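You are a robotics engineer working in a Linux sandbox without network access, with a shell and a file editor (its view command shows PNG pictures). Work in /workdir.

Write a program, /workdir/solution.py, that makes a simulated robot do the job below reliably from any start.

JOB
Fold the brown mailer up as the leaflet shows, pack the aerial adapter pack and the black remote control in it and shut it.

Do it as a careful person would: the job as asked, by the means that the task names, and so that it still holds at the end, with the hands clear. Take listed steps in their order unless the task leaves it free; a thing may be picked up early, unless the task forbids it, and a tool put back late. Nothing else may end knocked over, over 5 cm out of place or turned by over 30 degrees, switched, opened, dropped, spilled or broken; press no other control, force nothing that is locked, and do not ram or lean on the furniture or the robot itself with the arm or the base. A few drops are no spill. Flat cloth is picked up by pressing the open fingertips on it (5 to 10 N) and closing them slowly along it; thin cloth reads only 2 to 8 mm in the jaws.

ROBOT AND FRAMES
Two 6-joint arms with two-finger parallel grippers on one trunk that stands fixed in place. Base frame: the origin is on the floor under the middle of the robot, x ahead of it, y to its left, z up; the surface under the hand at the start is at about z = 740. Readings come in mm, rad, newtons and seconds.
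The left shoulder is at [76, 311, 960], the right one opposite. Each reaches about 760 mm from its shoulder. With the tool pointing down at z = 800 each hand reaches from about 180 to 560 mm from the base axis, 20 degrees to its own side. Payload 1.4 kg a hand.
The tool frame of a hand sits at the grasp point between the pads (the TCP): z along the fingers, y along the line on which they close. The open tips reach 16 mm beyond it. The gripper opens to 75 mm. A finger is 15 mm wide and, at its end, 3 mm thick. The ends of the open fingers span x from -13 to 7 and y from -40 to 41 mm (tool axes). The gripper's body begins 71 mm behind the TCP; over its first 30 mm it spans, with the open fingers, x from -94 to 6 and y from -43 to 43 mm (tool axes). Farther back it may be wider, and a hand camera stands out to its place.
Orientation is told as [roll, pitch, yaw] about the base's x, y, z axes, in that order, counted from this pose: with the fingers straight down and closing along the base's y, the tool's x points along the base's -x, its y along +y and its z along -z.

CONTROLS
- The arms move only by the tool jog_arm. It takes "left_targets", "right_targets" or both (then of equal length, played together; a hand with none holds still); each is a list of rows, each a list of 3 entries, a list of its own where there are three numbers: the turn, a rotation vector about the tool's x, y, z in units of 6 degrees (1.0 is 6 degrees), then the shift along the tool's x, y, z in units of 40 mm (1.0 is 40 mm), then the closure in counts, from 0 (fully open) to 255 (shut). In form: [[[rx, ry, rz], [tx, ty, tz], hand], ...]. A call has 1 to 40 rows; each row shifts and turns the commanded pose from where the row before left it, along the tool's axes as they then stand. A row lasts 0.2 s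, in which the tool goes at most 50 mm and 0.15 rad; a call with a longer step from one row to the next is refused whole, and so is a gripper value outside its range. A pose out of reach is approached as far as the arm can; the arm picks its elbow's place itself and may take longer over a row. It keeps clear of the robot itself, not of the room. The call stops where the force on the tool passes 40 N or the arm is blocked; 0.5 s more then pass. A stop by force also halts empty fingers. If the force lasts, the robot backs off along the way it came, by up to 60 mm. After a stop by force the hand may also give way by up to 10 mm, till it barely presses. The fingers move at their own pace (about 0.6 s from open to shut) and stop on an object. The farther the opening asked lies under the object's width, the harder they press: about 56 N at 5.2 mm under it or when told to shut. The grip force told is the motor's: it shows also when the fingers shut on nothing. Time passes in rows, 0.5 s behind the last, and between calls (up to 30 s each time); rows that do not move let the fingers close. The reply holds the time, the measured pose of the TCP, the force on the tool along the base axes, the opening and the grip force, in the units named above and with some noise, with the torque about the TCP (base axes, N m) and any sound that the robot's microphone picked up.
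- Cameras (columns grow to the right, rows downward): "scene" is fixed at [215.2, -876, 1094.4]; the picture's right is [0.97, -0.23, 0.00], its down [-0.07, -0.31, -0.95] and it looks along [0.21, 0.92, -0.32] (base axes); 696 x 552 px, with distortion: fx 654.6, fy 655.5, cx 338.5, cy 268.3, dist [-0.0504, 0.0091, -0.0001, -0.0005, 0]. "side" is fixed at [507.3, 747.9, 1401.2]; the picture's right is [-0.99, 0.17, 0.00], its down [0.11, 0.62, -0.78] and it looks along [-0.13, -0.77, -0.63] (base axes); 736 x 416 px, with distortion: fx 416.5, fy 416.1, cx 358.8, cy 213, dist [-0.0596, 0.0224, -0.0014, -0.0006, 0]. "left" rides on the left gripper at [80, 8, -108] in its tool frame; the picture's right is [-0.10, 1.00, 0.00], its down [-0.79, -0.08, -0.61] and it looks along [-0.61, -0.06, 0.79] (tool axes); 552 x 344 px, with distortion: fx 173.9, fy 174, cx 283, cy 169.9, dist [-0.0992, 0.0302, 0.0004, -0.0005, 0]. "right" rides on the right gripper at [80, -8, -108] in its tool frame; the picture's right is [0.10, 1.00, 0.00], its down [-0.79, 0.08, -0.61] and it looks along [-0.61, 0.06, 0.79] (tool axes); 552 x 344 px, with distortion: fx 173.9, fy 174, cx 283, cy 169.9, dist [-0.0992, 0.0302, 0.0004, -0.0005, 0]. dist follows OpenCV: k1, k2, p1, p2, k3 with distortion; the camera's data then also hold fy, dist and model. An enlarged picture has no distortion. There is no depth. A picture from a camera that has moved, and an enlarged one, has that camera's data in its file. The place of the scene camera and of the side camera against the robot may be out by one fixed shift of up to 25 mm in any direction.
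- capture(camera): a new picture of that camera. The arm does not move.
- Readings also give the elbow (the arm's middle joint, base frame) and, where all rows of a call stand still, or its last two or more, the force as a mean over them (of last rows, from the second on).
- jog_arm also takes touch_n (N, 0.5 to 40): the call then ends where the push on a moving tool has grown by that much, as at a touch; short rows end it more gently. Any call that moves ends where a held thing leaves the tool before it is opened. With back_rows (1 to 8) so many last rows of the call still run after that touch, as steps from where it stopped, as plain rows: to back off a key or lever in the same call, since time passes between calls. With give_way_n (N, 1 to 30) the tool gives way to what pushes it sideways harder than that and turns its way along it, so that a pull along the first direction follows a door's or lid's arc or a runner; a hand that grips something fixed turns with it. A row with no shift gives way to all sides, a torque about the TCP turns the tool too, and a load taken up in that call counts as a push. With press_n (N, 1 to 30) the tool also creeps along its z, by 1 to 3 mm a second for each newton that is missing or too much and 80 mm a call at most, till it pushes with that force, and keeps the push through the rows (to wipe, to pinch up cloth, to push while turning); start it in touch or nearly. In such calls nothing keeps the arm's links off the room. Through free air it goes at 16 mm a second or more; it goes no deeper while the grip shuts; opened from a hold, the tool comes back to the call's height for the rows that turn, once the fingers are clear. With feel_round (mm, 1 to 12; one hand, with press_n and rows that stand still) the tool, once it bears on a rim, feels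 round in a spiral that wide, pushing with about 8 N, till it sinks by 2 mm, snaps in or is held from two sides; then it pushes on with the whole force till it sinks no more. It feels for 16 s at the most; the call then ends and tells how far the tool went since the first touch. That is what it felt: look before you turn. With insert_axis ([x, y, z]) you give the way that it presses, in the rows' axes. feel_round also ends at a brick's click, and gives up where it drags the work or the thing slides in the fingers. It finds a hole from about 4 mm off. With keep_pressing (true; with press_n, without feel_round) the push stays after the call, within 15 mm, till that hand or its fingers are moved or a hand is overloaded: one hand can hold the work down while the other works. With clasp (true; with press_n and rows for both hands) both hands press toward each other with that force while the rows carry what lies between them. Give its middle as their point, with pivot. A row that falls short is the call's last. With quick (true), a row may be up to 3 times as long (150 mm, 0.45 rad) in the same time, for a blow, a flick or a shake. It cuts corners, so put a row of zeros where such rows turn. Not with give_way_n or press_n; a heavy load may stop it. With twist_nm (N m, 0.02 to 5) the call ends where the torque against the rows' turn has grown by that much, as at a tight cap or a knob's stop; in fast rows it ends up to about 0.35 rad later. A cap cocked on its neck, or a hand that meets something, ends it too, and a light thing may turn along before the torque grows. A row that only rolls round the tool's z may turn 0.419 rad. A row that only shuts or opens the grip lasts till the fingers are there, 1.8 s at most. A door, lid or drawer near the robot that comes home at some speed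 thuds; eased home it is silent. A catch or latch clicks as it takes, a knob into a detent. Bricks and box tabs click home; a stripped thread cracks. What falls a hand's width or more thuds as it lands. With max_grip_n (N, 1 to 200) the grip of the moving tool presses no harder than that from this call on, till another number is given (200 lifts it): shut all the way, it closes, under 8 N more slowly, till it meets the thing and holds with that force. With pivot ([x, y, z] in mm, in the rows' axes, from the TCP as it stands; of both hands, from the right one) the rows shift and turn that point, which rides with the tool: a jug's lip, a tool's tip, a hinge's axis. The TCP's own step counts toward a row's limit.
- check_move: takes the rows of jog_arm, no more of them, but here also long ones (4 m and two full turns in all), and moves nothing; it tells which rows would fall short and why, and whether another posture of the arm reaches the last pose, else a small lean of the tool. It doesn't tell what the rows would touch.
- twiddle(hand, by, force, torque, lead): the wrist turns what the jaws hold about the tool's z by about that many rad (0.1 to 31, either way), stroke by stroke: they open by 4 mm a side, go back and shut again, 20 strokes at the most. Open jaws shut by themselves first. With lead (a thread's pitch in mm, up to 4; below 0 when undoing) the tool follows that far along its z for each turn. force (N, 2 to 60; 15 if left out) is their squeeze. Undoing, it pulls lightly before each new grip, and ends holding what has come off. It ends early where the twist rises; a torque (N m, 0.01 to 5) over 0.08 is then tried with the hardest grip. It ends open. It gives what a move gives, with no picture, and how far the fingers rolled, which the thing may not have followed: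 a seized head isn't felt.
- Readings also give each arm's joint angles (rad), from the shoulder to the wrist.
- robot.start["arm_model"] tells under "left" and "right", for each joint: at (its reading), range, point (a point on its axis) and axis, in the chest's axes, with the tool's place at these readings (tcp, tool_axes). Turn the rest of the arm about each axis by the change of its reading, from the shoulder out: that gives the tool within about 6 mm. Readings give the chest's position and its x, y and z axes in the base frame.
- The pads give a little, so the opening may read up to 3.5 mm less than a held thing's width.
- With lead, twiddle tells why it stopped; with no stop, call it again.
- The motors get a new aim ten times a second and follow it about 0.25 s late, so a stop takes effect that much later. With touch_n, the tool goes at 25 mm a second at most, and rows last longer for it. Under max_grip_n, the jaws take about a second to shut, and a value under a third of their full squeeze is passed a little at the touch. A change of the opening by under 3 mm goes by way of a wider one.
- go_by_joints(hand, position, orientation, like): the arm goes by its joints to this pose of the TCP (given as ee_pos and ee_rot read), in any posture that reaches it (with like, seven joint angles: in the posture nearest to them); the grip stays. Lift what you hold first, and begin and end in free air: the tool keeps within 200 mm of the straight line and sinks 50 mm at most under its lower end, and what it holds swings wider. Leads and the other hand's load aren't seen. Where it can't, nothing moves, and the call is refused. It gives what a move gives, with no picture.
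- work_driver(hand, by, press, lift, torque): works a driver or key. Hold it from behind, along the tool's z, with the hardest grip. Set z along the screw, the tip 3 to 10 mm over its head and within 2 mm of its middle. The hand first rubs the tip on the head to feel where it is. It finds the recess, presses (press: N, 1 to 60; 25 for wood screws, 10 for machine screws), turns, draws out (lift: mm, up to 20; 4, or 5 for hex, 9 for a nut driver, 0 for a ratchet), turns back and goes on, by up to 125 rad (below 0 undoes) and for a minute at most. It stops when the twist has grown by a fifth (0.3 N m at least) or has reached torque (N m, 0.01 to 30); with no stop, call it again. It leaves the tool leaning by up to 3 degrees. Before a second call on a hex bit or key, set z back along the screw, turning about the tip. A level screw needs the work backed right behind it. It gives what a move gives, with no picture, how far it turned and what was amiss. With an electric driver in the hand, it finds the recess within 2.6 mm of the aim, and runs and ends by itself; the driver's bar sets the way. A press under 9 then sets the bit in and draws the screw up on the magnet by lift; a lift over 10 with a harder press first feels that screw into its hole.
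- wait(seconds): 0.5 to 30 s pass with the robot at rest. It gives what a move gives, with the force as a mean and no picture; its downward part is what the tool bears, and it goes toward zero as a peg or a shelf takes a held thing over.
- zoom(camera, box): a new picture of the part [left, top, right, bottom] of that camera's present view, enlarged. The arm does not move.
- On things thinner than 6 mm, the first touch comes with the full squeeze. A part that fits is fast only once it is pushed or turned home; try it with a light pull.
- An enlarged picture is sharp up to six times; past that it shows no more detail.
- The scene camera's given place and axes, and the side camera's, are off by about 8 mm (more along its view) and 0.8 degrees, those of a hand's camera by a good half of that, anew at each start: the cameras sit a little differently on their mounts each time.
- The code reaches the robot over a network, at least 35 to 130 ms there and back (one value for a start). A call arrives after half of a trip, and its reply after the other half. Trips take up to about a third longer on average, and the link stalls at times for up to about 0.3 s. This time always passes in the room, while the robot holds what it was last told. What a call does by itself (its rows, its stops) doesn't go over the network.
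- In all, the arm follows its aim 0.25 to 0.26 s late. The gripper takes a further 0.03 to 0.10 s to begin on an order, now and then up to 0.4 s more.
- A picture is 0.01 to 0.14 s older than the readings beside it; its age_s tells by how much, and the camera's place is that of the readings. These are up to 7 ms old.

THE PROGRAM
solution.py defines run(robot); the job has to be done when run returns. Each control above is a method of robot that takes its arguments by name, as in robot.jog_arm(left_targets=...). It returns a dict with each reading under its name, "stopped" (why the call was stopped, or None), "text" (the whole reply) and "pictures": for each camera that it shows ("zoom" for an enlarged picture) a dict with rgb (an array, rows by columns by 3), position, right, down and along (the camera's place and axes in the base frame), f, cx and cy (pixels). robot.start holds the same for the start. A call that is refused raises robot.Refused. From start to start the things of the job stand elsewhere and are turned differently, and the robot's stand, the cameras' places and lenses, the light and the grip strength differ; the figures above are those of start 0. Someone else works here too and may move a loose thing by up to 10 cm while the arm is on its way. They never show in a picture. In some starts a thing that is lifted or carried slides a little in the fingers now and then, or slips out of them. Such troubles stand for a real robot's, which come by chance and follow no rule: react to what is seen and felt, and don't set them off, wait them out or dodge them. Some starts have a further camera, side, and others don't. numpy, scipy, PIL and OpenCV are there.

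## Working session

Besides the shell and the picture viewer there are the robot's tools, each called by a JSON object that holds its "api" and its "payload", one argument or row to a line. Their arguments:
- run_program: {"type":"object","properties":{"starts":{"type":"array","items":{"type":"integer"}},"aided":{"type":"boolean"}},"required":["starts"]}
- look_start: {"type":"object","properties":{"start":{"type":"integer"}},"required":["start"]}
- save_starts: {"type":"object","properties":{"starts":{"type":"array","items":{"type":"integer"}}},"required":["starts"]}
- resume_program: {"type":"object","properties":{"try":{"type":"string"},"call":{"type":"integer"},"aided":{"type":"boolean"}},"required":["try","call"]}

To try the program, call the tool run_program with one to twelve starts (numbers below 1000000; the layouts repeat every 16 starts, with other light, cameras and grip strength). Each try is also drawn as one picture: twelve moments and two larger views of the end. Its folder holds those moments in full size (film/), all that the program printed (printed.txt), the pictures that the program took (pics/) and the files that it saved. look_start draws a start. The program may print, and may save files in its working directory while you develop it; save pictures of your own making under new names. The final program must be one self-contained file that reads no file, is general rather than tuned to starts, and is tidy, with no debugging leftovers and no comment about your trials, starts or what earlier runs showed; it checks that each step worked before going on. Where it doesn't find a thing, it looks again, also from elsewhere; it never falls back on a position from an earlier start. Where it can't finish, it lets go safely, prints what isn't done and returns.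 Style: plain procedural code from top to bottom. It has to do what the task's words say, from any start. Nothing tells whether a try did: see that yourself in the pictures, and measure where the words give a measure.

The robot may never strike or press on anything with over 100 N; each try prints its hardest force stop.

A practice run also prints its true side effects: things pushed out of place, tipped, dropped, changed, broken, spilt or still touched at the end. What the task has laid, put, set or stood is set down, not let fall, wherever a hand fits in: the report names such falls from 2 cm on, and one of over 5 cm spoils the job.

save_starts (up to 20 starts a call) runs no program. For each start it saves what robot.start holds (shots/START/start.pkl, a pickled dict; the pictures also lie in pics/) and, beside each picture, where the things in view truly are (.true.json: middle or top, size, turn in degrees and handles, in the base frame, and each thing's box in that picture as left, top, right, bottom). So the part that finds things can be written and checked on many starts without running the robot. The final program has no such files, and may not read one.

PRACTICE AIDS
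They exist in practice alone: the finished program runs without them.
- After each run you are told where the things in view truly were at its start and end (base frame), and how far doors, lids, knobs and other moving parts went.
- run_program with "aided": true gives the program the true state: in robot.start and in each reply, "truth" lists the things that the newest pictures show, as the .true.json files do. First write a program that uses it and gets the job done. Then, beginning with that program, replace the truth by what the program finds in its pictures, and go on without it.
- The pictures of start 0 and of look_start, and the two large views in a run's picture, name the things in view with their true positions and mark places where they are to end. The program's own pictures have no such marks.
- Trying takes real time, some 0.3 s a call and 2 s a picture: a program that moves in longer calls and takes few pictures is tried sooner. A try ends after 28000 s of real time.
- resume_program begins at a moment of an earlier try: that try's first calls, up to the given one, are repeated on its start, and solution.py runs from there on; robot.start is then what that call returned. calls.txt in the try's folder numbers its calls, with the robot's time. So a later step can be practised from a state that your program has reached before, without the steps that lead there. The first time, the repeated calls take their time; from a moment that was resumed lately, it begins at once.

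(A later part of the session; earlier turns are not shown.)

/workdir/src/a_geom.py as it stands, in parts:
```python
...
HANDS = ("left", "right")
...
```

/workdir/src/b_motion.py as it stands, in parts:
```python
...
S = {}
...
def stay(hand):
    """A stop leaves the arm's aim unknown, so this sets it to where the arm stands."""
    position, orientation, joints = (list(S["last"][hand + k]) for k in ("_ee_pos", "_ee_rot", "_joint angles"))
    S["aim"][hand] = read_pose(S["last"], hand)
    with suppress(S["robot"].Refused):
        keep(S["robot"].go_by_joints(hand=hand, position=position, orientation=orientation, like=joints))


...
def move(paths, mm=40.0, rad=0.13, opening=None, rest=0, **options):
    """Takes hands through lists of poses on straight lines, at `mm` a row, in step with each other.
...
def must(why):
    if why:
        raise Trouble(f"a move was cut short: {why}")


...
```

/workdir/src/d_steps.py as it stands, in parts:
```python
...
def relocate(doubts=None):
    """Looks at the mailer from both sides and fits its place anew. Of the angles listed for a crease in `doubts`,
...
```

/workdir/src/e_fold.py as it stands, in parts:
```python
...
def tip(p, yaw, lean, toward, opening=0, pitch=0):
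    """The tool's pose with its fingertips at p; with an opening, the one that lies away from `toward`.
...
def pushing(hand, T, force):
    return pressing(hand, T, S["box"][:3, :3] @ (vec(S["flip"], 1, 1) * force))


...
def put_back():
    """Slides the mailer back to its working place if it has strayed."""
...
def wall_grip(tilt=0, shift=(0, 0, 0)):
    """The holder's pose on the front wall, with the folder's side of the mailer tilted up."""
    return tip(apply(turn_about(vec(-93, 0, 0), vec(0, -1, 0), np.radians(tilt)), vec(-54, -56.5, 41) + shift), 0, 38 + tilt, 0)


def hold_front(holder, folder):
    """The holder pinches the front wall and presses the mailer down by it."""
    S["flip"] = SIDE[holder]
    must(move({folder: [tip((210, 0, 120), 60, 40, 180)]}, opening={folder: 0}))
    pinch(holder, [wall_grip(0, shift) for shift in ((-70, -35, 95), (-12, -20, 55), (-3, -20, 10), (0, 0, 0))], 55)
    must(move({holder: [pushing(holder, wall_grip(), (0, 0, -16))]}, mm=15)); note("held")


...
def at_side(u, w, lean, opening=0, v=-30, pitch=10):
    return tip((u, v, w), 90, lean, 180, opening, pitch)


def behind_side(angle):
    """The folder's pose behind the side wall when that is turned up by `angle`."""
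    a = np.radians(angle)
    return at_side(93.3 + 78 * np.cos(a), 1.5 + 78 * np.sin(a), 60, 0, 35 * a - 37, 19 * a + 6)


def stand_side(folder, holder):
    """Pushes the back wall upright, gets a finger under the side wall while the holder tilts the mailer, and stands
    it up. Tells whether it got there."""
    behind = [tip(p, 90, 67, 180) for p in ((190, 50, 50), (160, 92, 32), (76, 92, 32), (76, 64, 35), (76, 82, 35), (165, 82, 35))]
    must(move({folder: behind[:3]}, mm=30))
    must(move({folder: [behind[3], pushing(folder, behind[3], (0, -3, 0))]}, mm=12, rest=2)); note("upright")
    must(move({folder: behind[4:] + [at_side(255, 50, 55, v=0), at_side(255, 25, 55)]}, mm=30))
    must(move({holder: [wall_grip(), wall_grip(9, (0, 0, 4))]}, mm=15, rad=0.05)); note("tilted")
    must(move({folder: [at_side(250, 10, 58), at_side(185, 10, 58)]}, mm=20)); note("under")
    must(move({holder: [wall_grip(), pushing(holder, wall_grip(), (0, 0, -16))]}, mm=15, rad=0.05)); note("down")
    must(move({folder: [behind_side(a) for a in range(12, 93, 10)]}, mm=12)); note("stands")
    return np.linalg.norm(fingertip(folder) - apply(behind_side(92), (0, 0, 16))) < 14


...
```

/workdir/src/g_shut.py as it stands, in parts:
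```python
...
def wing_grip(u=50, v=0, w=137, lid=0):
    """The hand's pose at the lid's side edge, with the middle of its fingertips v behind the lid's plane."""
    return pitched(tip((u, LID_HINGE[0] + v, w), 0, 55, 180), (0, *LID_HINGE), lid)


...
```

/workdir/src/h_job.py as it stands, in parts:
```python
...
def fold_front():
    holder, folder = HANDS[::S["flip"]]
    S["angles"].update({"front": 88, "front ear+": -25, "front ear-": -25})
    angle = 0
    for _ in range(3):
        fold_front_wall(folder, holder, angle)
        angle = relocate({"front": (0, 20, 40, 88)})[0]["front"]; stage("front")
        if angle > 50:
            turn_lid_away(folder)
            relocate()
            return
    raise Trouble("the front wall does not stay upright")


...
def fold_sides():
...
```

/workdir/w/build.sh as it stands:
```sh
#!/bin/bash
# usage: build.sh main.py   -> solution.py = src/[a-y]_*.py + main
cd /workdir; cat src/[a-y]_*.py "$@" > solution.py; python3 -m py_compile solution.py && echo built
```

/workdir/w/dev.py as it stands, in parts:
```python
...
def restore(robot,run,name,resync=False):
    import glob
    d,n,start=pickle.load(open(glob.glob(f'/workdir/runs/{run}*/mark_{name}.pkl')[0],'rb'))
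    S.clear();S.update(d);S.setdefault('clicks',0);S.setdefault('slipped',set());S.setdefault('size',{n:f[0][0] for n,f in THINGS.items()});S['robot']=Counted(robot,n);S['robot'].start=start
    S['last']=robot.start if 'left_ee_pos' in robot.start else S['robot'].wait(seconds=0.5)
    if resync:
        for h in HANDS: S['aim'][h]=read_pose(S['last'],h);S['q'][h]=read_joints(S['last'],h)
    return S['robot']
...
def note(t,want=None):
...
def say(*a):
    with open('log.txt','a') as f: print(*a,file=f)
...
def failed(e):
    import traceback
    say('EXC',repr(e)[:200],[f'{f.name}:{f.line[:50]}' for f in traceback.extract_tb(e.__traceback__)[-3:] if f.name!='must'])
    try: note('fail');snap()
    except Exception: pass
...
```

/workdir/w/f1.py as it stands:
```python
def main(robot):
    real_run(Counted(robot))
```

View /workdir/w/m2.png

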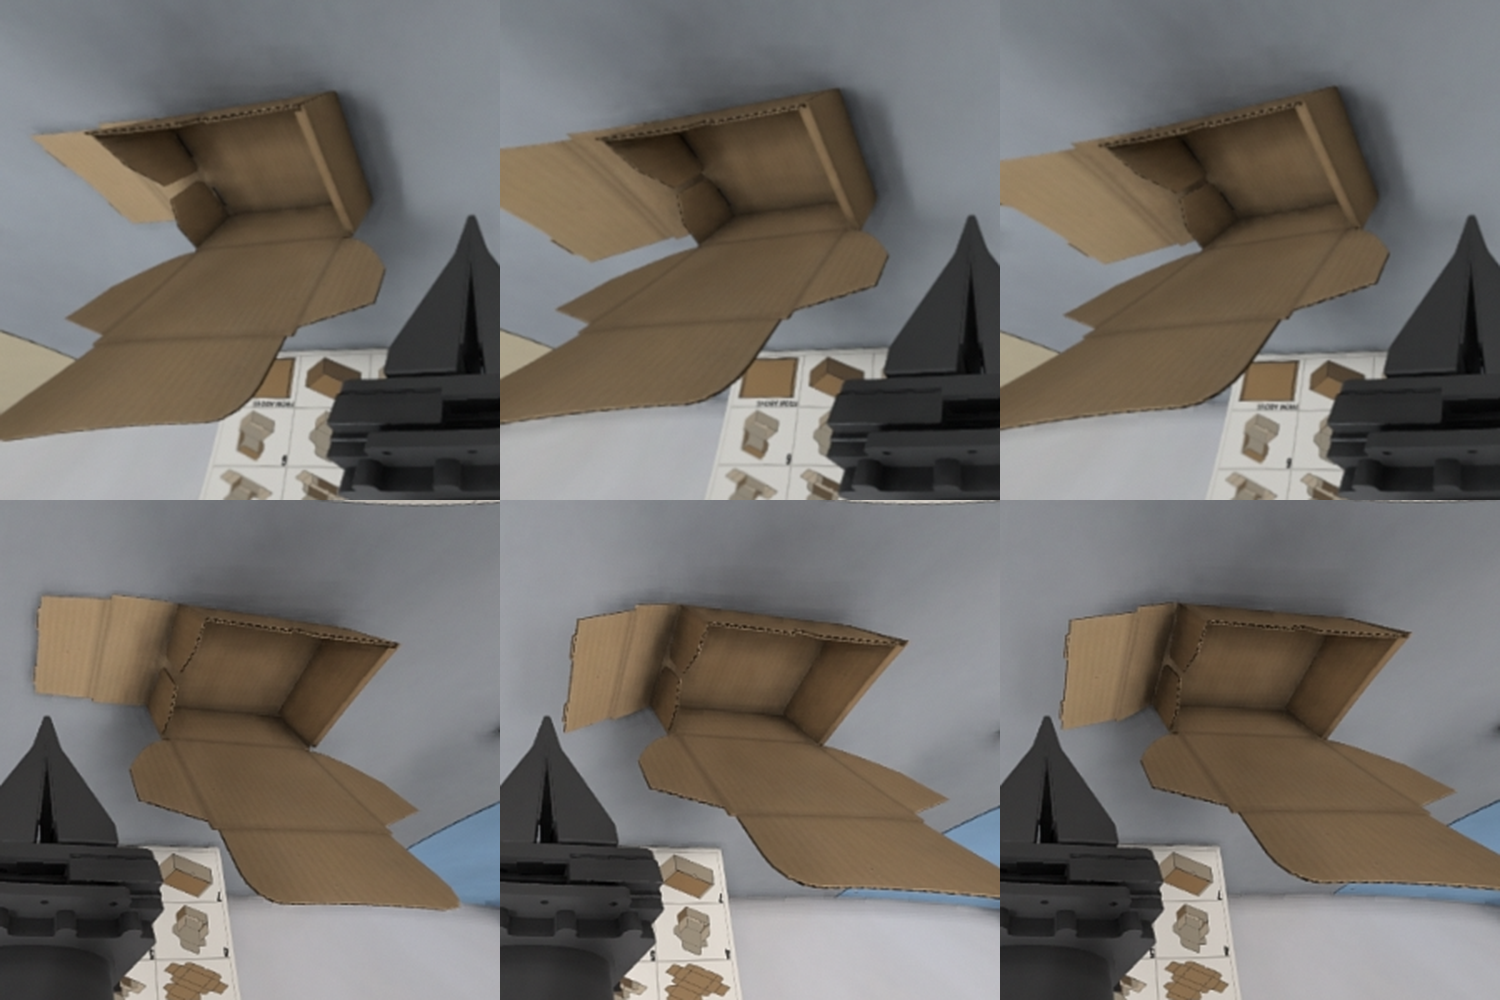

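View /workdir/w/m.png

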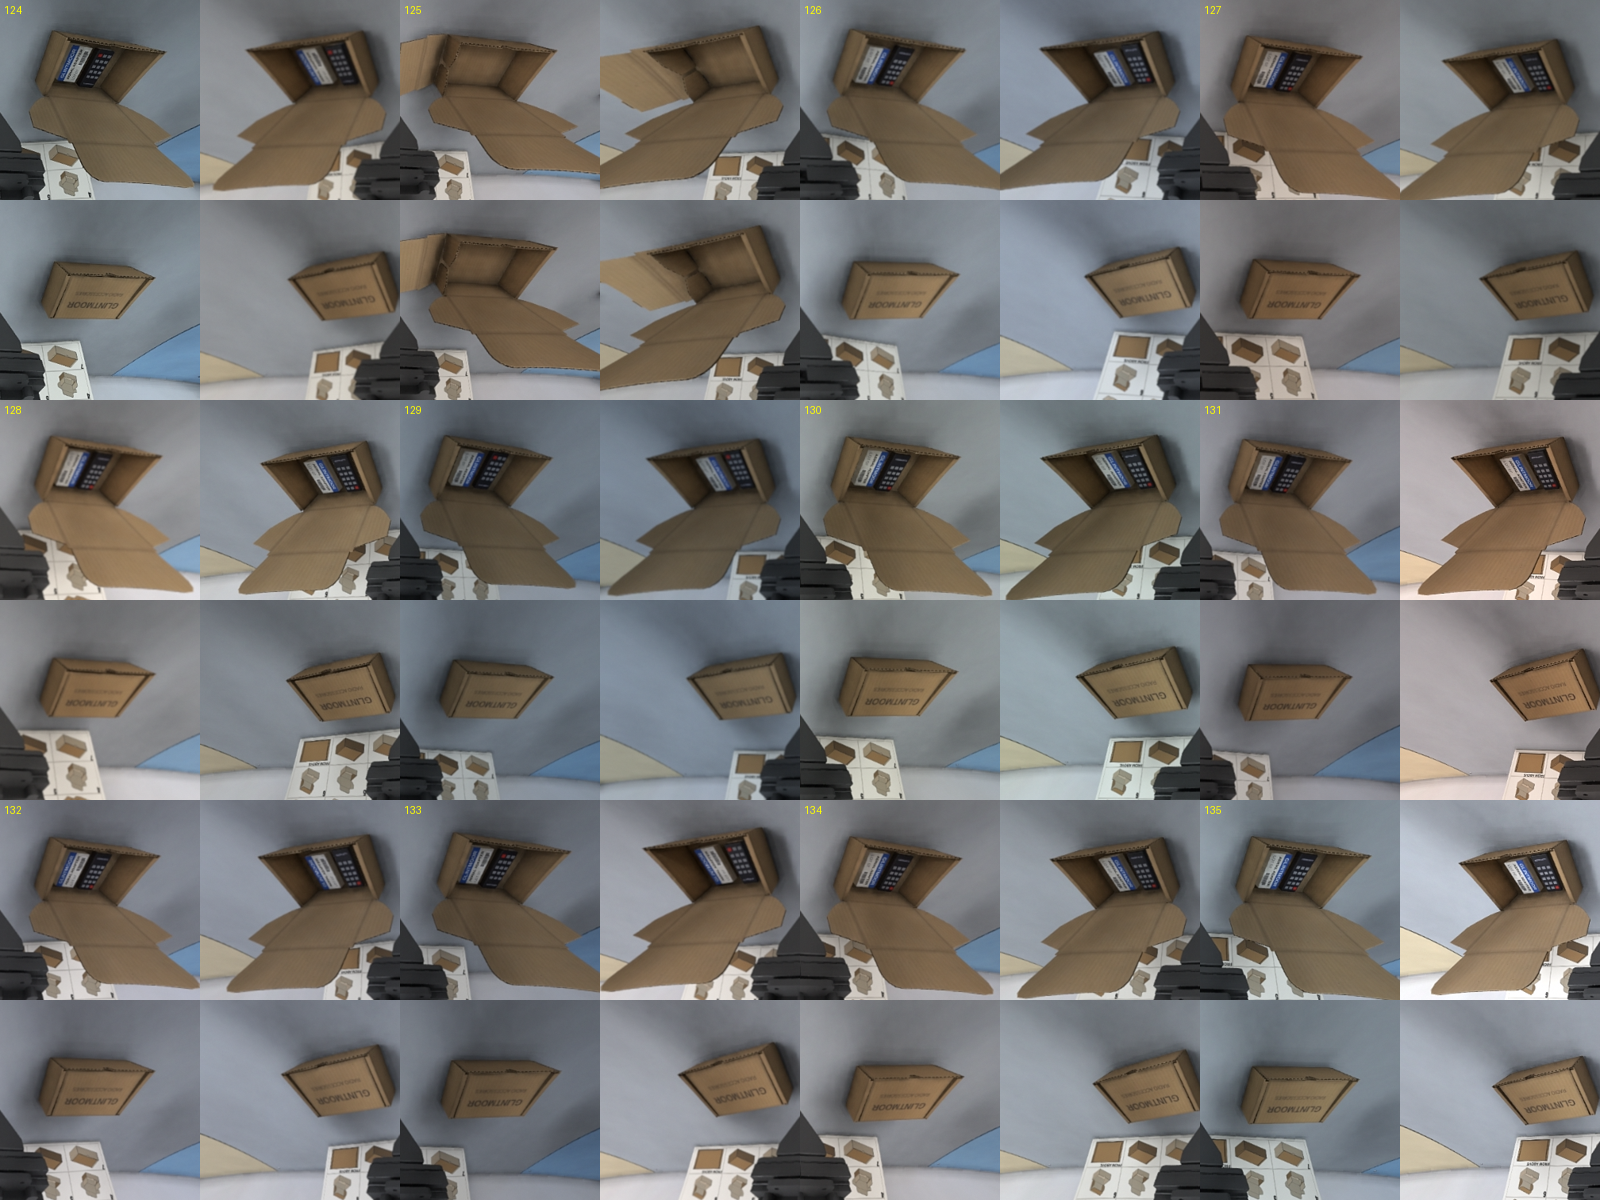

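```bash
cd /workdir && w/build.sh w/dev.py w/f1.py; grep -h "SEEN" runs/094_start*/log.txt | cut -c1-150 | awk '{print $2}' | sort | uniq -c; for d in runs/094_start*; do echo $d $(grep "SEEN" $d/log.txt | grep -o "back=[^ ]* lid=[^ ]*" | sed 's/back=//;s/ lid=/\//' | head -8 | tr '\n' ' '); done
```

```text
built
     12 fold_back
     24 fold_front
     24 fold_in_ears
     24 fold_sides
     24 packed
     12 shut
runs/094_start32 89>90/-2>-3 82>82/-4>-1 nan>80/nan>-4 nan>76/nan>-2 nan>67/nan>16 nan>85/nan>-3 nan>90/nan>-2 nan>90/nan>-2
runs/094_start33 88>88/-2>-3 82>82/-3>-1 nan>82/nan>8 nan>75/nan>17 nan>68/nan>25 nan>86/nan>-2 nan>91/nan>-2 nan>91/nan>-2
runs/094_start34 89>89/-6>-5 84>84/-6>-5 nan>83/nan>-6 nan>76/nan>11 nan>69/nan>16 nan>87/nan>-5 nan>89/nan>-4 nan>89/nan>-4
runs/094_start35 90>90/-5>-5 84>84/-6>-4 nan>82/nan>10 nan>77/nan>17 nan>68/nan>26 nan>87/nan>-5 nan>90/nan>-5 nan>90/nan>-5
runs/094_start36 88>88/-2>-2 83>82/-3>-1 nan>83/nan>12 nan>78/nan>19 nan>69/nan>29 nan>85/nan>-2 nan>90/nan>-2 nan>90/nan>-2
runs/094_start37 90>90/-4>-4 84>84/-5>-3 nan>83/nan>-5 nan>78/nan>-5 nan>68/nan>19 nan>86/nan>-3 nan>90/nan>-3 nan>90/nan>-3
runs/094_start38 90>90/-5>-5 85>84/-6>-4 nan>82/nan>-6 nan>78/nan>-3 nan>63/nan>17 nan>85/nan>-5 nan>90/nan>-4 nan>90/nan>-4
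runs/094_start39 90>90/-4>-4 84>83/-4>-3 nan>81/nan>-5 nan>78/nan>-4 nan>66/nan>16 nan>84/nan>-3 nan>89/nan>-3 nan>89/nan>-3
runs/094_start40 89>89/-3>-3 84>83/-4>-2 nan>82/nan>-4 nan>75/nan>0 nan>68/nan>11 nan>84/nan>-2 nan>88/nan>-2 nan>88/nan>-2
runs/094_start41 88>89/-2>-3 82>82/-3>-1 nan>81/nan>-3 nan>74/nan>11 nan>68/nan>19 nan>85/nan>-1 nan>90/nan>-2 nan>89/nan>-2
runs/094_start42 90>90/-5>-6 84>83/-6>-3 nan>80/nan>-6 nan>77/nan>19 nan>65/nan>32 nan>84/nan>-4 nan>90/nan>-4 nan>90/nan>-4
runs/094_start43 90>90/-3>-4 84>84/-4>-3 nan>82/nan>11 nan>77/nan>17 nan>68/nan>26 nan>86/nan>-2 nan>90/nan>-2 nan>90/nan>-2
```

{"api": "run_program", "payload": {
  "starts": [125],
  "aided": true
}}

```text
start 125: the program ran to its end; ended at 649 s after 293 calls; force stops 0; side effects: none; picture: runs/105_start125/film.png
truly, at the start (base frame, mm): brown mailer middle [414.0, -37.0, 741.0], turned -101.0 degrees; aerial adapter pack middle [419.0, -401.0, 750.0], turned 83.0 degrees; brown mailer inside top [418.0, -37.0, 743.0], turned -101.0 degrees; black remote control middle [520.0, 355.0, 749.0], turned 134.0 degrees; brown mailer right wall top middle [383.0, -193.0, 741.0], turned to 0.0 degrees (shut 90.0, open 0.0); brown mailer right outer wall middle [390.0, -159.0, 741.0], turned to -0.0 degrees (shut 90.0, open 0.0); brown mailer right inner wall middle [377.0, -227.0, 741.0], turned to 0.0 degrees (shut 90.0, open 0.0); brown mailer right front ear middle [307.0, -133.0, 741.0], turned to -0.0 degrees (shut 90.0, open 0.0); brown mailer right back ear middle [477.0, -166.0, 741.0], turned to 0.0 degrees (shut 90.0, open 0.0); brown mailer front wall middle [328.0, -20.0, 741.0], turned to 0.0 degrees (shut 90.0, open 0.0); brown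 mailer back wall middle [501.0, -54.0, 741.0], turned to -0.0 degrees (shut 90.0, open 0.0); brown mailer right lid wing middle [565.0, -174.0, 741.0], turned to 0.0 degrees (shut 90.0, open 0.0); brown mailer lid middle [585.0, -70.0, 741.0], turned to -0.0 degrees (shut 90.0, open 0.0); brown mailer left front ear middle [351.0, 93.0, 741.0], turned to -0.0 degrees (shut 90.0, open 0.0); brown mailer left outer wall middle [438.0, 86.0, 741.0], turned to -0.0 degrees (shut 90.0, open 0.0); brown mailer left back ear middle [521.0, 59.0, 741.0], turned to 0.0 degrees (shut 90.0, open 0.0)
truly, at the end (base frame, mm): brown mailer middle [437.0, 35.0, 741.0], turned -82.0 degrees; aerial adapter pack middle [442.0, 3.0, 753.0], turned -169.0 degrees; brown mailer inside top [441.0, 36.0, 743.0], turned -82.0 degrees; black remote control middle [436.0, 68.0, 752.0], turned 97.0 degrees; brown mailer left wall top middle [424.0, 125.0, 805.0], turned to 88.8 degrees (shut 90.0, open 0.0); brown mailer left outer wall middle [423.0, 128.0, 773.0], turned to 89.6 degrees (shut 90.0, open 0.0); brown mailer left front ear middle [392.0, 120.0, 772.0], turned to 89.5 degrees (shut 90.0, open 0.0); brown mailer left inner wall middle [424.0, 121.0, 774.0], turned to 90.5 degrees (shut 90.0, open 0.0); brown mailer left lid wing middle [427.0, 111.0, 780.0], turned to 103.3 degrees (shut 90.0, open 0.0); brown mailer left back ear middle [454.0, 129.0, 771.0], turned to 89.5 degrees (shut 90.0, open 0.0); brown mailer right wall top middle [450.0, -54.0, 805.0], turned to 89.6 degrees (shut 90.0, open 0.0); brown mailer lid middle [437.0, 35.0, 802.0], turned to 91.3 degrees (shut 90.0, open 0.0); brown mailer right front ear middle [418.0, -58.0, 772.0], turned to 89.5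 degrees (shut 90.0, open 0.0); brown mailer right outer wall middle [450.0, -57.0, 773.0], turned to 89.6 degrees (shut 90.0, open 0.0); brown mailer right inner wall middle [449.0, -50.0, 774.0], turned to 89.7 degrees (shut 90.0, open 0.0); brown mailer front wall middle [380.0, 27.0, 773.0], turned to 89.3 degrees (shut 90.0, open 0.0)
truly, parts that move: brown mailer right wall top turns from 90 (shut) to 0 (open) degrees: 0 at the start, 0 to 90.8 on the way, 89.6 at the end; brown mailer right outer wall turns from 90 (shut) to 0 (open) degrees: -0 at the start, -0 to 90.3 on the way, 89.6 at the end; brown mailer right inner wall turns from 90 (shut) to 0 (open) degrees: 0 at the start, 0 to 111 on the way, 89.7 at the end; brown mailer right front ear turns from 90 (shut) to 0 (open) degrees: -0 at the start, -36.2 to 172 on the way, 89.5 at the end; brown mailer right back ear turns from 90 (shut) to 0 (open) degrees: 0 at the start, -51.8 to 172 on the way, 89.5 at the end; brown mailer front wall turns from 90 (shut) to 0 (open) degrees: 0 at the start, 0 to 151.7 on the way, 89.3 at the end; brown mailer back wall turns from 90 (shut) to 0 (open) degrees: -0 at the start, -0.1 to 153.4 on the way, 91.1 at the end; brown mailer right lid wing turns from 90 (shut) to 0 (open) degrees: 0 at the start, -0.1 to 172 on the way, 103.1 at the end
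The mailer is folded, packed and shut.
```

```bash
cd /workdir; cut -c1-230 runs/105_start125/log.txt | sed -n 1,125p | grep -v "THING\|parked\|taken"; echo; grep -A12 "MARK placed" runs/094_start34/log.txt | cut -c1-200
```

```text
survey 16 0.7 0.002 0.57
surveyed t=24 L[-155 -96 143]F[-1 0 -1]w75g0 R[118 -43 144]F[2 -1 1]w75g0 off7,1,-0,z0,t0 
foot 748.0
MARK lay_out call 40
blank t=62 L[-154 -94 143]F[-1 -3 0]w75g0 R[119 -44 148]F[-1 0 0]w74g0 off6,1,-0,z0,t0  vs wanted -14,114,79
dragged 25 t=75 L[-89 -89 30]F[5 -1 0]w0g34 R[93 89 31]F[-1 1 -1]w0g36 off-6,12,-1,z1,t0 
blank t=77 L[56 -61 140]F[-1 1 1]w75g0 R[55 213 144]F[2 1 -1]w75g0 off-1,5,-0,z1,t0  vs wanted -6,7,-1
MARK placed call 49
push t=87 L[56 88 -3]F[2 -6 26]w0g39 R[83 182  3]F[6 11 3]w63g4 off0,0,-0,z1,t0 
   stop: stopped in row 10 (right hand): the arm was blocked; the commanded pose is now the measured one clicks 0
up t=94 R[42 107 35]F[1 4 0]w61g0 off0,0,-0,z1,t0 lid=7
held t=103 L[18 -29  0]F[2 0 24]w0g38 R[-1 308 10]F[1 0 1]w0g39 off0,0,-0,z0,t0 
under t=111 R[-1 97 42]F[2 5 3]w0g38 off0,0,-0,z0,t0 back=43 lid=11
at 120 t=114 R[1 31 51]F[-1 3 2]w0g39 off0,0,-0,z0,t0 back=114
at 136 t=115 R[4 26 31]F[1 1 5]w0g39 off0,0,-0,z0,t0 back=132 lid=12
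over t=120 R[13 23 12]F[-1 3 27]w0g39 off0,0,-0,z0,t0 back=148 backE+=-29 backE-=-29 lid=-3
back t=127 L[1 -96 78]F[1 1 0]w0g39 R[3 135 57]F[0 -1 -1]w0g38 off0,0,-0,z0,t0 back=83 backE+=-12 backE-=-12 lid=5
SEEN fold_back drift0,0,-0 at 406,76,179 err1,-0,0.4 sh0.96 back=83>84 lid=5>5
held t=134 L[17 -29  0]F[0 -2 26]w0g38 R[1 289 56]F[1 -1 0]w0g39 off-1,0,-0,z0,t0 
under t=138 R[-1 79 51]F[1 -1 -2]w0g38 off-1,0,-0,z0,t0 
at 120 t=141 R[4 33 43]F[2 1 2]w0g38 off-1,0,-0,z0,t0 back=117
at 136 t=142 R[6 27 27]F[1 1 3]w0g39 off-1,0,-0,z0,t0 back=137 lid=8
over t=147 R[15 27 9]F[-2 5 27]w0g39 off-1,0,-0,z0,t0 back=149 backE+=-34 backE-=-34 lid=-5
back t=154 L[2 -98 78]F[-1 0 -1]w0g39 R[4 134 58]F[0 1 0]w0g39 off-1,0,-0,z0,t0 back=87 backE+=-16 backE-=-16 lid=4
SEEN fold_back drift-1,0,-0 at 406,76,179 err2,-0,0.4 sh0.93 back=87>88 lid=4>4
held t=161 L[17 -29  0]F[1 -1 26]w0g38 R[2 290 55]F[0 -1 0]w0g38 off-2,0,-0,z0,t0 
under t=165 R[0 74 53]F[1 1 0]w0g38 off-2,0,-0,z0,t0 
at 120 t=168 R[4 34 43]F[0 1 2]w0g38 off-2,0,-0,z0,t0 back=116
at 136 t=169 R[7 26 26]F[-1 2 3]w0g39 off-2,0,-0,z0,t0 back=139 lid=6
over t=174 R[15 24 10]F[-2 3 27]w0g39 off-2,0,-0,z0,t0 back=153 backE+=-52 backE-=-52 lid=-13
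back t=181 L[ 2 -100  80]F[3 1 1]w0g38 R[3 135 57]F[0 -1 -1]w0g38 off-2,0,-0,z0,t0 back=90 backE+=-25 backE-=-25 lid=-0
SEEN fold_back drift-2,0,-0 at 406,76,179 err2,-0,0.4 sh0.93 back=90>90 lid=-0>0
MARK fold_back call 88
over t=189 L[-52 -168  58]F[1 1 -1]w0g39 R[3 21 209]F[1 1 1]w0g38 off-2,0,-0,z0,t0 
tilt t=192 R[0 150 181]F[-1 -1 1]w0g39 off-2,7,-0,z15,t11 back=74 backE+=-20 backE-=-21
held t=202 L[-52 -110  4]F[-1 -1 -2]w0g39 R[56 19 1]F[-1 -2 28]w0g39 off-2,-2,-0,z0,t0 back=79 backE+=-19 front=12
at 120 t=206 L[-53 -34 44]F[-2 -2 3]w0g38 off-3,1,-1,z0,t0 front=115
at 136 t=207 L[-52 -23 32]F[0 -3 5]w0g39 off-3,1,-1,z0,t0 front=136 frontE+=-2 frontE-=-2
lifted t=213 R[70 365 205]F[3 -1 -1]w0g39 off-3,1,-1,z0,t0 
over t=218 L[-48 -18 16]F[0 -7 29]w0g38 off-3,1,-1,z0,t0 front=152 frontE+=-36 frontE-=-36
front t=222 L[-51 -134  56]F[2 1 -1]w0g39 off1,14,-4,z0,t0 front=88 frontE+=-18 frontE-=-18
SEEN fold_front drift1,14,-4 at 403,52,175 err-0,1,0.2 sh0.85 back=79>77 lid=-1>11 front=88>89
MARK front call 101
pinch t=230 L[-1 -56 35]F[-1 0 0]w2g50 R[47 354 200]F[-1 0 -1]w0g39 off0,1,-0,z1,t0 
carried t=234 L[-1 -57 35]F[-1 2 1]w2g50 off-1,1,0,z1,t0 
pinch t=247 L[2 -56 33]F[0 0 0]w2g50 off-1,1,0,z1,t0 
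carried t=249 L[2 -56 36]F[-2 -1 0]w2g50 off-3,-0,0,z2,t1 
SEEN fold_front drift-3,-0,0 at 394,5,-90 err-2,-1,0.6 sh0.70 back=nan>94 lid=nan>-1
MARK fold_front call 119
held t=268 L[-57 -58 40]F[-1 -1 21]w3g50 R[209 -1 120]F[-1 0 0]w0g38 off2,-1,-1,z1,t0 front=90
flat t=276 R[54 54 21]F[1 -4 1]w0g39 off2,-1,0,z1,t0 back=71 backE+=172
ear t=279 R[148 -7 47]F[0 1 -1]w0g39 off2,-1,0,z1,t0 back=73 backE+=92
flat t=287 R[52 -52 28]F[0 3 -1]w0g38 off2,-2,-1,z1,t0 frontE+=172
ear t=290 R[149  1 51]F[-1 0 -1]w0g39 off2,-2,-1,z1,t0 frontE+=94
let go t=297 L[-193 -59 133]F[0 -1 -1]w39g0 R[197 -21 107]F[0 0 -1]w0g39 off3,-0,-1,z0,t0 backE-=-19
SEEN fold_in_ears drift3,-0,-1 at 393,4,-90 err-0,-1,0.6 sh0.75 back=nan>73 lid=nan>24 backE+=92>91 frontE+=94>92
held t=311 L[-209  0 121]F[0 0 0]w0g38 R[57 -65 38]F[-1 1 18]w3g50 off0,-3,-1,z1,t0 
flat t=320 L[-54 56 20]F[1 -2 1]w0g38 off0,-3,-1,z0,t0 back=56 backE-=172
ear t=322 L[-150  -4  48]F[0 0 -1]w0g39 off1,-3,-1,z0,t0 back=68 backE-=92
flat t=330 L[-54 -54 28]F[0 2 -1]w0g39 off0,-4,0,z1,t0 frontE-=172
ear t=333 L[-149  3  50]F[0 0 -1]w0g38 off0,-4,0,z1,t0 frontE-=93
let go t=340 L[-198 -22 109]F[0 0 0]w0g39 R[193 -60 132]F[-1 0 -1]w40g0 off-1,-3,-1,z0,t0 
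SEEN fold_in_ears drift-1,-3,-1 at 389,5,-90 err1,-0,0.6 sh0.76 back=nan>68 lid=nan>28 backE-=92>92 frontE-=93>95
MARK fold_in_ears call 155
held t=355 L[-209  -1 121]F[0 0 1]w0g38 R[55 -64 37]F[-2 1 19]w3g50 off0,-1,0,z1,t0 
upright t=360 L[-75 61 34]F[-2 3 0]w0g39 off0,-2,0,z1,t1 back=92
tilted t=365 L[-255 -29  28]F[0 1 0]w0g38 R[61 -58 49]F[-1 0 -2]w3g50 off4,-3,-1,z15,t8 back=90 outer+=7
under t=367 L[-186 -30  8]F[0 1 -1]w0g39 off4,-3,-1,z15,t8 
down t=370 R[57 -63 38]F[-1 1 19]w3g50 off2,0,-1,z1,t0 inner-=6 outer+=1 outer-=12 top-=7
stands t=374 L[-91 17 78]F[-2 0 0]w0g38 off3,0,-1,z0,t0 inner-=4 outer-=90
rolled t=380 L[-81 15 17]F[-1 0 1]w22g1 off4,1,-2,z1,t0 backE-=89 frontE-=89 inner-=84 top-=83
squeezed t=383 L[-86 17 18]F[-2 -1 1]w9g32 R[55 -56 42]F[1 -1 0]w3g50 off5,2,-2,z1,t0 back=88 inner-=112 top-=68
   stop: stopped in row 3 (left hand): the held thing left the tool; the commanded pose is now the measured one clicks 0
gripped t=388 L[-87 19 19]F[-1 -1 1]w10g5 off4,3,-2,z1,t0 inner-=110
palm 2 t=395 [heard: click, click] L[-96 21  8]F[0 -4 33]w10g2 R[55 -52 42]F[1 0 1]w3g50 off5,6,-2,z1,t0 inner-=91 top-=90
palm 2 t=405 off4,6,-2,z1,t0 
seated t=411 L[-200 -29 120]F[0 -1 -1]w30g0 off4,6,-1,z1,t0 
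let go t=415 R[194 -57 134]F[0 -1 -1]w40g0 off3,5,-1,z0,t0 
SEEN fold_sides drift3,5,-1 at 394,1,-90 err-0,-1,-0.0 sh0.96 back=nan>86 lid=nan>1 outer-=90>89 top-=89>59 inner-=90>45
MARK side- call 188
held t=430 L[-58 -56 39]F[0 -1 20]w3g50 R[210  0 121]F[0 0 0]w0g39 off1,-0,0,z1,t0 
upright t=435 R[76 63 33]F[2 4 0]w0g38 off1,-0,0,z1,t1 back=91
tilted t=440 L[-63 -59 47]F[0 -1 -1]w3g50 R[254 -29 28]F[0 1 0]w0g39 off-3,-3,0,z14,t8 
under t=442 R[186 -30 10]F[0 -1 1]w0g39 off-4,-3,0,z14,t8 
down t=444 L[-58 -59 39]F[-2 -2 19]w3g50 off-1,-2,0,z1,t0 inner+=6 outer+=13 top+=7
stands t=449 R[92 18 79]F[2 -2 1]w0g39 off-2,-0,1,z1,t0 inner+=3 outer+=89
   stop: stopped in row 21 (right hand): the held thing left the tool; the commanded pose is now the measured one clicks 0
rolled t=459 R[81 14 17]F[1 -1 -1]w22g1 off-2,-0,1,z1,t0 backE+=90 frontE+=90 inner+=86 top+=82
squeezed t=462 L[-55 -55 42]F[-2 0 1]w3g50 R[85 16 18]F[1 -1 0]w9g32 off-3,3,1,z1,t0 inner+=111 top+=69
gripped t=464 R[84 21 21]F[1 -1 0]w9g12 off-4,3,1,z1,t0 outer+=90
palm 2 t=472 [heard: click, click] R[89 16 2]F[-2 -7 34]w10g3 off-3,5,1,z1,t0 inner+=90 top+=90
palm 2 t=482 off-2,5,0,z1,t0 
seated t=488 R[200 -32 119]F[-2 -3 -1]w30g0 off-2,5,0,z1,t1 
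let go t=492 L[-193 -58 134]F[0 -1 0]w40g0 off-2,5,0,z0,t0 
SEEN fold_sides drift-2,5,0 at 398,3,-90 err-1,-1,1.0 sh0.96 back=nan>91 lid=nan>0 outer+=90>89 top+=90>76 inner+=90>-1
MARK side+ call 221
MARK fold_sides call 221
carried t=508 R[29 -9 85]F[2 -1 0]w44g30 off1,1,-1,z0,t0 
set t=510 R[25 0 15]F[1 -3 3]w44g29 off-1,5,0,z0,t0 
released t=515 R[180 -21 99]F[-1 1 0]w52g0 off-1,5,0,z0,t0 
SEEN packed drift-1,5,0 at 402,5,-89 err0,-1,0.1 sh0.95 back=nan>91 lid=nan>-0
PACKED aerial [0.74] 31,2,3
carried t=529 L[-36 -7 85]F[-1 -1 0]w39g27 off-0,1,-0,z0,t0 
set t=531 L[-31 -1 10]F[-1 -1 0]w39g27 off-0,1,-0,z0,t0 
released t=535 L[-182 -19 100]F[1 1 -1]w48g0 off-0,1,-0,z0,t0 
SEEN packed drift-0,1,-0 at 402,5,-89 err-0,-1,0.1 sh0.94 back=nan>90 lid=nan>0
PACKED black  [0.66] -27,2,-1
MARK pack_things call 245
lid held t=545 L[-58 55 123]F[0 -2 0]w2g50 off1,-1,-0,z1,t0 
wing turned t=557 R[64 35 124]F[-1 -1 -1]w2g50 off-1,2,-0,z1,t0 wing+=124
wing free t=566 L[-59 58 123]F[0 -1 0]w2g49 R[151 62 136]F[1 1 -1]w70g0 off-1,4,-0,z1,t0 wing+=64
swept t=568 R[48 57 135]F[0 0 -1]w70g0 off-1,4,-0,z1,t0 wing+=133
wing squeezed t=571 R[50 55 134]F[0 1 0]w6g50 off-2,1,-1,z1,t0 wing+=172

MARK placed call 49
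push t=92 L[-83 182  3]F[-1 9 4]w63g5 R[-58 90 -3]F[2 -1 25]w0g36 off0,0,1,z1,t0 
up t=95 L[-84 168 43]F[-6 12 4]w63g5 off0,0,1,z1,t0 lid=33 wing-=7
held t=104 L[1 306 11]F[-1 1 2]w0g41 R[-15 -29 -1]F[0 0 23]w0g36 off0,0,1,z0,t0 lid=9
under t=112 L[2 97 45]F[-1 6 5]w0g41 off0,0,1,z0,t0 back=47 lid=11 wing-=1
at 120 t=115 L[0 29 50]F[-1 1 2]w0g41 off0,0,1,z0,t0 back=118 lid=13
at 136 t=116 L[-1 23 34]F[-1 2 6]w0g41 off0,0,1,z0,t0 back=135
over t=121 L[-5 15 13]F[0 5 26]w0g40 off0,0,1,z0,t0 back=160 backE+=-75 backE-=-75 lid=-25
back t=128 L[-3 136 57]F[-1 0 0]w0g41 R[-2 -98 78]F[3 0 -1]w0g37 off0,0,1,z0,t0 back=89 backE+=-38 backE-=-38 lid=-6
SEEN fold_back drift0,0,1 at 387,-84,-3 err-1,-0,-1.0 sh0.90 back=89>89 lid=-6>-5
MARK fold_back call 65
over t=138 L[-1 22 206]F[-2 2 -1]w0g41 R[52 -169  60]F[-1 1 1]w0g37 off1,0,1,z0,t0 
tilt t=141 L[-1 151 180]F[1 -1 1]w0g41 off-0,7,-0,z14,t7 back=73 backE+=-34 backE-=-33
```

```bash
cd /workdir && python3 - <<'E'
import re
p='src/e_fold.py';s=open(p).read()
old=s[s.index('def stand_side(folder, holder):'):s.index('    must(move({holder: [wall_grip(), wall_grip(9')]
new='''def square_up(folder, nudge):
    """Pushes the back wall upright. A nudge then sets the lid back a little, so that its wing lets the side wall pass."""
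    behind = [tip(p, 90, 67, 180) for p in ((190, 50, 50), (160, 92, 32), (76, 92, 32), (76, 64, 35), (76, 82, 35), (165, 82, 35))]
    must(move({folder: behind[:3]}, mm=30))
    must(move({folder: [behind[3], pushing(folder, behind[3], (0, -3, 0))]}, mm=12, rest=2)); note("upright")
    must(move({folder: behind[4:] + [at_side(255, 50, 55, v=0)]}, mm=30))
    if nudge:
        outside = [wing_grip(240, -30, 130), wing_grip(160, 0, 140)]
        must(move({folder: outside + [wing_grip(70, 0, 140)]}, opening={folder: 60}, mm=25))
        must(move({folder: [wing_grip(70, 37, 140)]}, mm=10, rest=2)); note("nudged")
        must(move({folder: [wing_grip(70, 8, 140)] + outside[::-1]}, mm=25)); note("left lid")
        must(move({folder: [at_side(255, 50, 55, v=0)]}, opening={folder: 0}, mm=30))


def stand_side(folder, holder):
    """Gets a finger under the side wall while the holder tilts the mailer, and stands it up. Tells whether it got there."""
    must(move({folder: [at_side(255, 25, 55)]}, mm=30))
'''
s=s.replace(old,new);open(p,'w').write(s)
p='src/h_job.py';s=open(p).read()
s=s.replace('''        for _ in range(3):
            put_back()
            hold_front(holder, folder)
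            if standing:
                must(move({folder: [behind_side(92)]}, mm=20))
            else:
                S["clicks"] = 0
''','''        for attempt in range(4):
            put_back()
            hold_front(holder, folder)
            if standing:
                must(move({folder: [behind_side(92)]}, mm=20))
            else:
                S["clicks"] = 0
                square_up(folder, attempt > 0)
''')
open(p,'w').write(s)
E
cat > w/f6.py <<'E'
def main(robot):
    restore(robot,'105_start125','side-',True)
    for h in HANDS: stay(h)
    relocate()
    g=globals();z=zip
    import builtins
    def zz(*a):
        r=list(builtins.zip(*a))
        return r[1:] if len(a)==2 and a[1]=="-+" else r
    g['zip']=zz
    try: fold_sides();say('DONE')
    except Trouble as e: failed(e)
E
w/build.sh w/dev.py w/f6.py; ls w; sed -n 1,40p w/t24.py
```

```text
built
all_scene.png
all_side.png
body.pkl
build.sh
cal1.pkl
cal1.py
cal2.py
cand.py
col.py
dev.py
dm.py
ds.py
e1.py
e10.py
e11.py
e12.py
e13.py
e14.py
e15.py
e16.py
e17.py
e18.py
e19.py
e2.py
e20.py
e21.py
e22.py
e3.py
e4.py
e5.py
e6.py
e7.py
e8.py
e9.py
ends.py
f1.py
f2.py
f3.py
f4.py
f5.py
f6.py
final.py
final_v1.py
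final_v2.py
final_v3.py
g.sh
grip.py
l.sh
logs.sh
m.png
m2.png
mock.py
mont.py
out.sh
p1.py
p2.py
pairs.pkl
r24_0.txt
r24_1.txt
reach.py
rect.png
rect.py
sv_11.pkl
sv_14.pkl
sv_6.pkl
sv_8.pkl
t1.py
t10.py
t11.py
t12.py
t13.py
t14.py
t15.py
t16.py
t17.py
t18.py
t19.py
t2.py
t20.py
t21.py
t22.py
t23.py
t24.py
t25.py
t26.py
t27.py
t3.py
t4.py
t5.py
t6.py
t7.py
t8.py
t9.py
top.py
v1.py
v2.py
v3.py
v4.py
v5.py
v6.py
v7.py
x1.py
x2.py
exec(open('/workdir/w/t20.py').read().split('for N in map')[0])
QUIET=True
def note(*a): pass
def say(*a): pass
def survey(): both_look(*SURVEY[0]);both_look(350,140,900);return [1]
def leaflet_foot(p): return FOOT
def spot_thing(pics,name,near=None): return S['things'].get(name,TT[name])
nd=[0];dp=drag_pass
def drag_pass(p,g): nd[0]+=1;dp(p,g)
for seed in range(int(sys.argv[1]),int(sys.argv[2])):
    r=np.random.default_rng(seed);N=seed%16;m=mock(N)
    while True:
        B=flat_at(r.uniform(290,545),r.uniform(-170,170),r.uniform(-180,180))@frame(p=(0,-83,0));E=apply(B,BLANK_EDGE)
        if E[:,0].min()>105 and E[:,0].max()<760: break
    FOOT=E[:,0].max()+r.uniform(5,110);TT={}
    for name,s in zip(THINGS,(-1,1)):
        while True:
            T=flat_at(r.uniform(230,610),s*r.uniform(140,550),r.uniform(-180,180))
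            if np.linalg.norm(E[:,:2]-T[:2,3],axis=1).min()>75 and not on_blank(apply(inv(B),T[:3,3])[None,:2])[0]: break
        TT[name]=T
    S['box']=B;S['places']=[vec(*B[:2,3],yaw_of(B))];nd[0]=0;st='lay'
    try:
        lay_out();st='drag'
        s=S["flip"]=1 if S["box"][1,1]>0 else -1
        drag_blank(flat_at(min(400,S["foot"]-242),-83*s,90*s-90),S["foot"]-20);res='ok'
    except Trouble as e: res='TROUBLE '+st+' '+str(e)
    w=m.worst;bad={k:v for k,v in w.items() if (k=='arms' and v<150) or (k=='cam' and v<0) or (k=='gap' and v<25) or (k=='j5x' and v<190) or (k=='miss' and v<-1)}
    print(seed,res,'drags',nd[0],bad,'' if res=='ok' and not bad else f"B{B[0,3]:.0f},{B[1,3]:.0f},{yaw_of(B):.0f} foot{FOOT:.0f} "+' '.join(f"{T[0,3]:.0f},{T[1,3]:.0f},{yaw_of(T):.0f}" for T in TT.values()),flush=True)
```

{"api": "resume_program", "payload": {
  "try": "104_start125",
  "call": 183,
  "aided": true
}}

```text
start 125: the program ran to its end; ended at 482 s after 42 calls; force stops 1, the hardest at 40 N; side effects: none; picture: runs/106_start125/film.png
truly, at the start (base frame, mm): brown mailer middle [414.0, -37.0, 741.0], turned -101.0 degrees; aerial adapter pack middle [419.0, -401.0, 750.0], turned 83.0 degrees; brown mailer inside top [418.0, -37.0, 743.0], turned -101.0 degrees; black remote control middle [520.0, 355.0, 749.0], turned 134.0 degrees; brown mailer right wall top middle [383.0, -193.0, 741.0], turned to 0.0 degrees (shut 90.0, open 0.0); brown mailer right outer wall middle [390.0, -159.0, 741.0], turned to -0.0 degrees (shut 90.0, open 0.0); brown mailer right inner wall middle [377.0, -227.0, 741.0], turned to 0.0 degrees (shut 90.0, open 0.0); brown mailer right front ear middle [307.0, -133.0, 741.0], turned to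 -0.0 degrees (shut 90.0, open 0.0); brown mailer right back ear middle [477.0, -166.0, 741.0], turned to 0.0 degrees (shut 90.0, open 0.0); brown mailer front wall middle [328.0, -20.0, 741.0], turned to 0.0 degrees (shut 90.0, open 0.0); brown mailer back wall middle [501.0, -54.0, 741.0], turned to -0.0 degrees (shut 90.0, open 0.0); brown mailer right lid wing middle [565.0, -174.0, 741.0], turned to 0.0 degrees (shut 90.0, open 0.0); brown mailer lid middle [585.0, -70.0, 741.0], turned to -0.0 degrees (shut 90.0, open 0.0); brown mailer left front ear middle [351.0, 93.0, 741.0], turned to -0.0 degrees (shut 90.0, open 0.0); brown mailer left outer wall middle [438.0, 86.0, 741.0], turned to -0.0 degrees (shut 90.0, open 0.0); brown mailer left back ear middle [521.0, 59.0, 741.0], turned to 0.0 degrees (shut 90.0, open 0.0)
truly, at the end (base frame, mm): brown mailer middle [400.0, -2.0, 741.0], turned -89.0 degrees; aerial adapter pack middle [398.0, -431.0, 750.0], turned 179.0 degrees; brown mailer inside top [404.0, -2.0, 743.0], turned -89.0 degrees; black remote control middle [405.0, 420.0, 749.0], turned 90.0 degrees; brown mailer left lid wing middle [453.0, 104.0, 860.0], turned to 0.3 degrees (shut 90.0, open 0.0); brown mailer right lid wing middle [456.0, -107.0, 860.0], turned to 0.8 degrees (shut 90.0, open 0.0); brown mailer left wall top middle [399.0, 88.0, 805.0], turned to 88.5 degrees (shut 90.0, open 0.0); brown mailer right wall top middle [402.0, -92.0, 805.0], turned to 88.7 degrees (shut 90.0, open 0.0); brown mailer left outer wall middle [399.0, 91.0, 773.0], turned to 89.6 degrees (shut 90.0, open 0.0); brown mailer left front ear middle [367.0, 87.0, 772.0], turned to 89.5 degrees (shut 90.0, open 0.0); brown mailer left inner wall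 middle [399.0, 84.0, 774.0], turned to 90.8 degrees (shut 90.0, open 0.0); brown mailer left back ear middle [430.0, 88.0, 772.0], turned to 89.5 degrees (shut 90.0, open 0.0); brown mailer right outer wall middle [402.0, -96.0, 773.0], turned to 89.6 degrees (shut 90.0, open 0.0); brown mailer right front ear middle [370.0, -93.0, 772.0], turned to 89.5 degrees (shut 90.0, open 0.0); brown mailer right inner wall middle [402.0, -89.0, 774.0], turned to 90.7 degrees (shut 90.0, open 0.0); brown mailer right back ear middle [433.0, -92.0, 772.0], turned to 89.5 degrees (shut 90.0, open 0.0)
truly, parts that move: brown mailer right wall top turns from 90 (shut) to 0 (open) degrees: 0 at the start, 0 to 89.7 on the way, 88.7 at the end; brown mailer right outer wall turns from 90 (shut) to 0 (open) degrees: -0 at the start, -0 to 90.4 on the way, 89.6 at the end; brown mailer right inner wall turns from 90 (shut) to 0 (open) degrees: 0 at the start, 0 to 111.6 on the way, 90.7 at the end; brown mailer right front ear turns from 90 (shut) to 0 (open) degrees: -0 at the start, -33.2 to 172 on the way, 89.5 at the end; brown mailer right back ear turns from 90 (shut) to 0 (open) degrees: 0 at the start, -39 to 172 on the way, 89.5 at the end; brown mailer front wall turns from 90 (shut) to 0 (open) degrees: 0 at the start, 0 to 150.8 on the way, 88.7 at the end; brown mailer back wall turns from 90 (shut) to 0 (open) degrees: -0 at the start, -0 to 149.8 on the way, 90.1 at the end; brown mailer right lid wing turns from 90 (shut) to 0 (open) degrees: 0 at the start, 0 to 5.1 on the way, 0.8 at the end
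```

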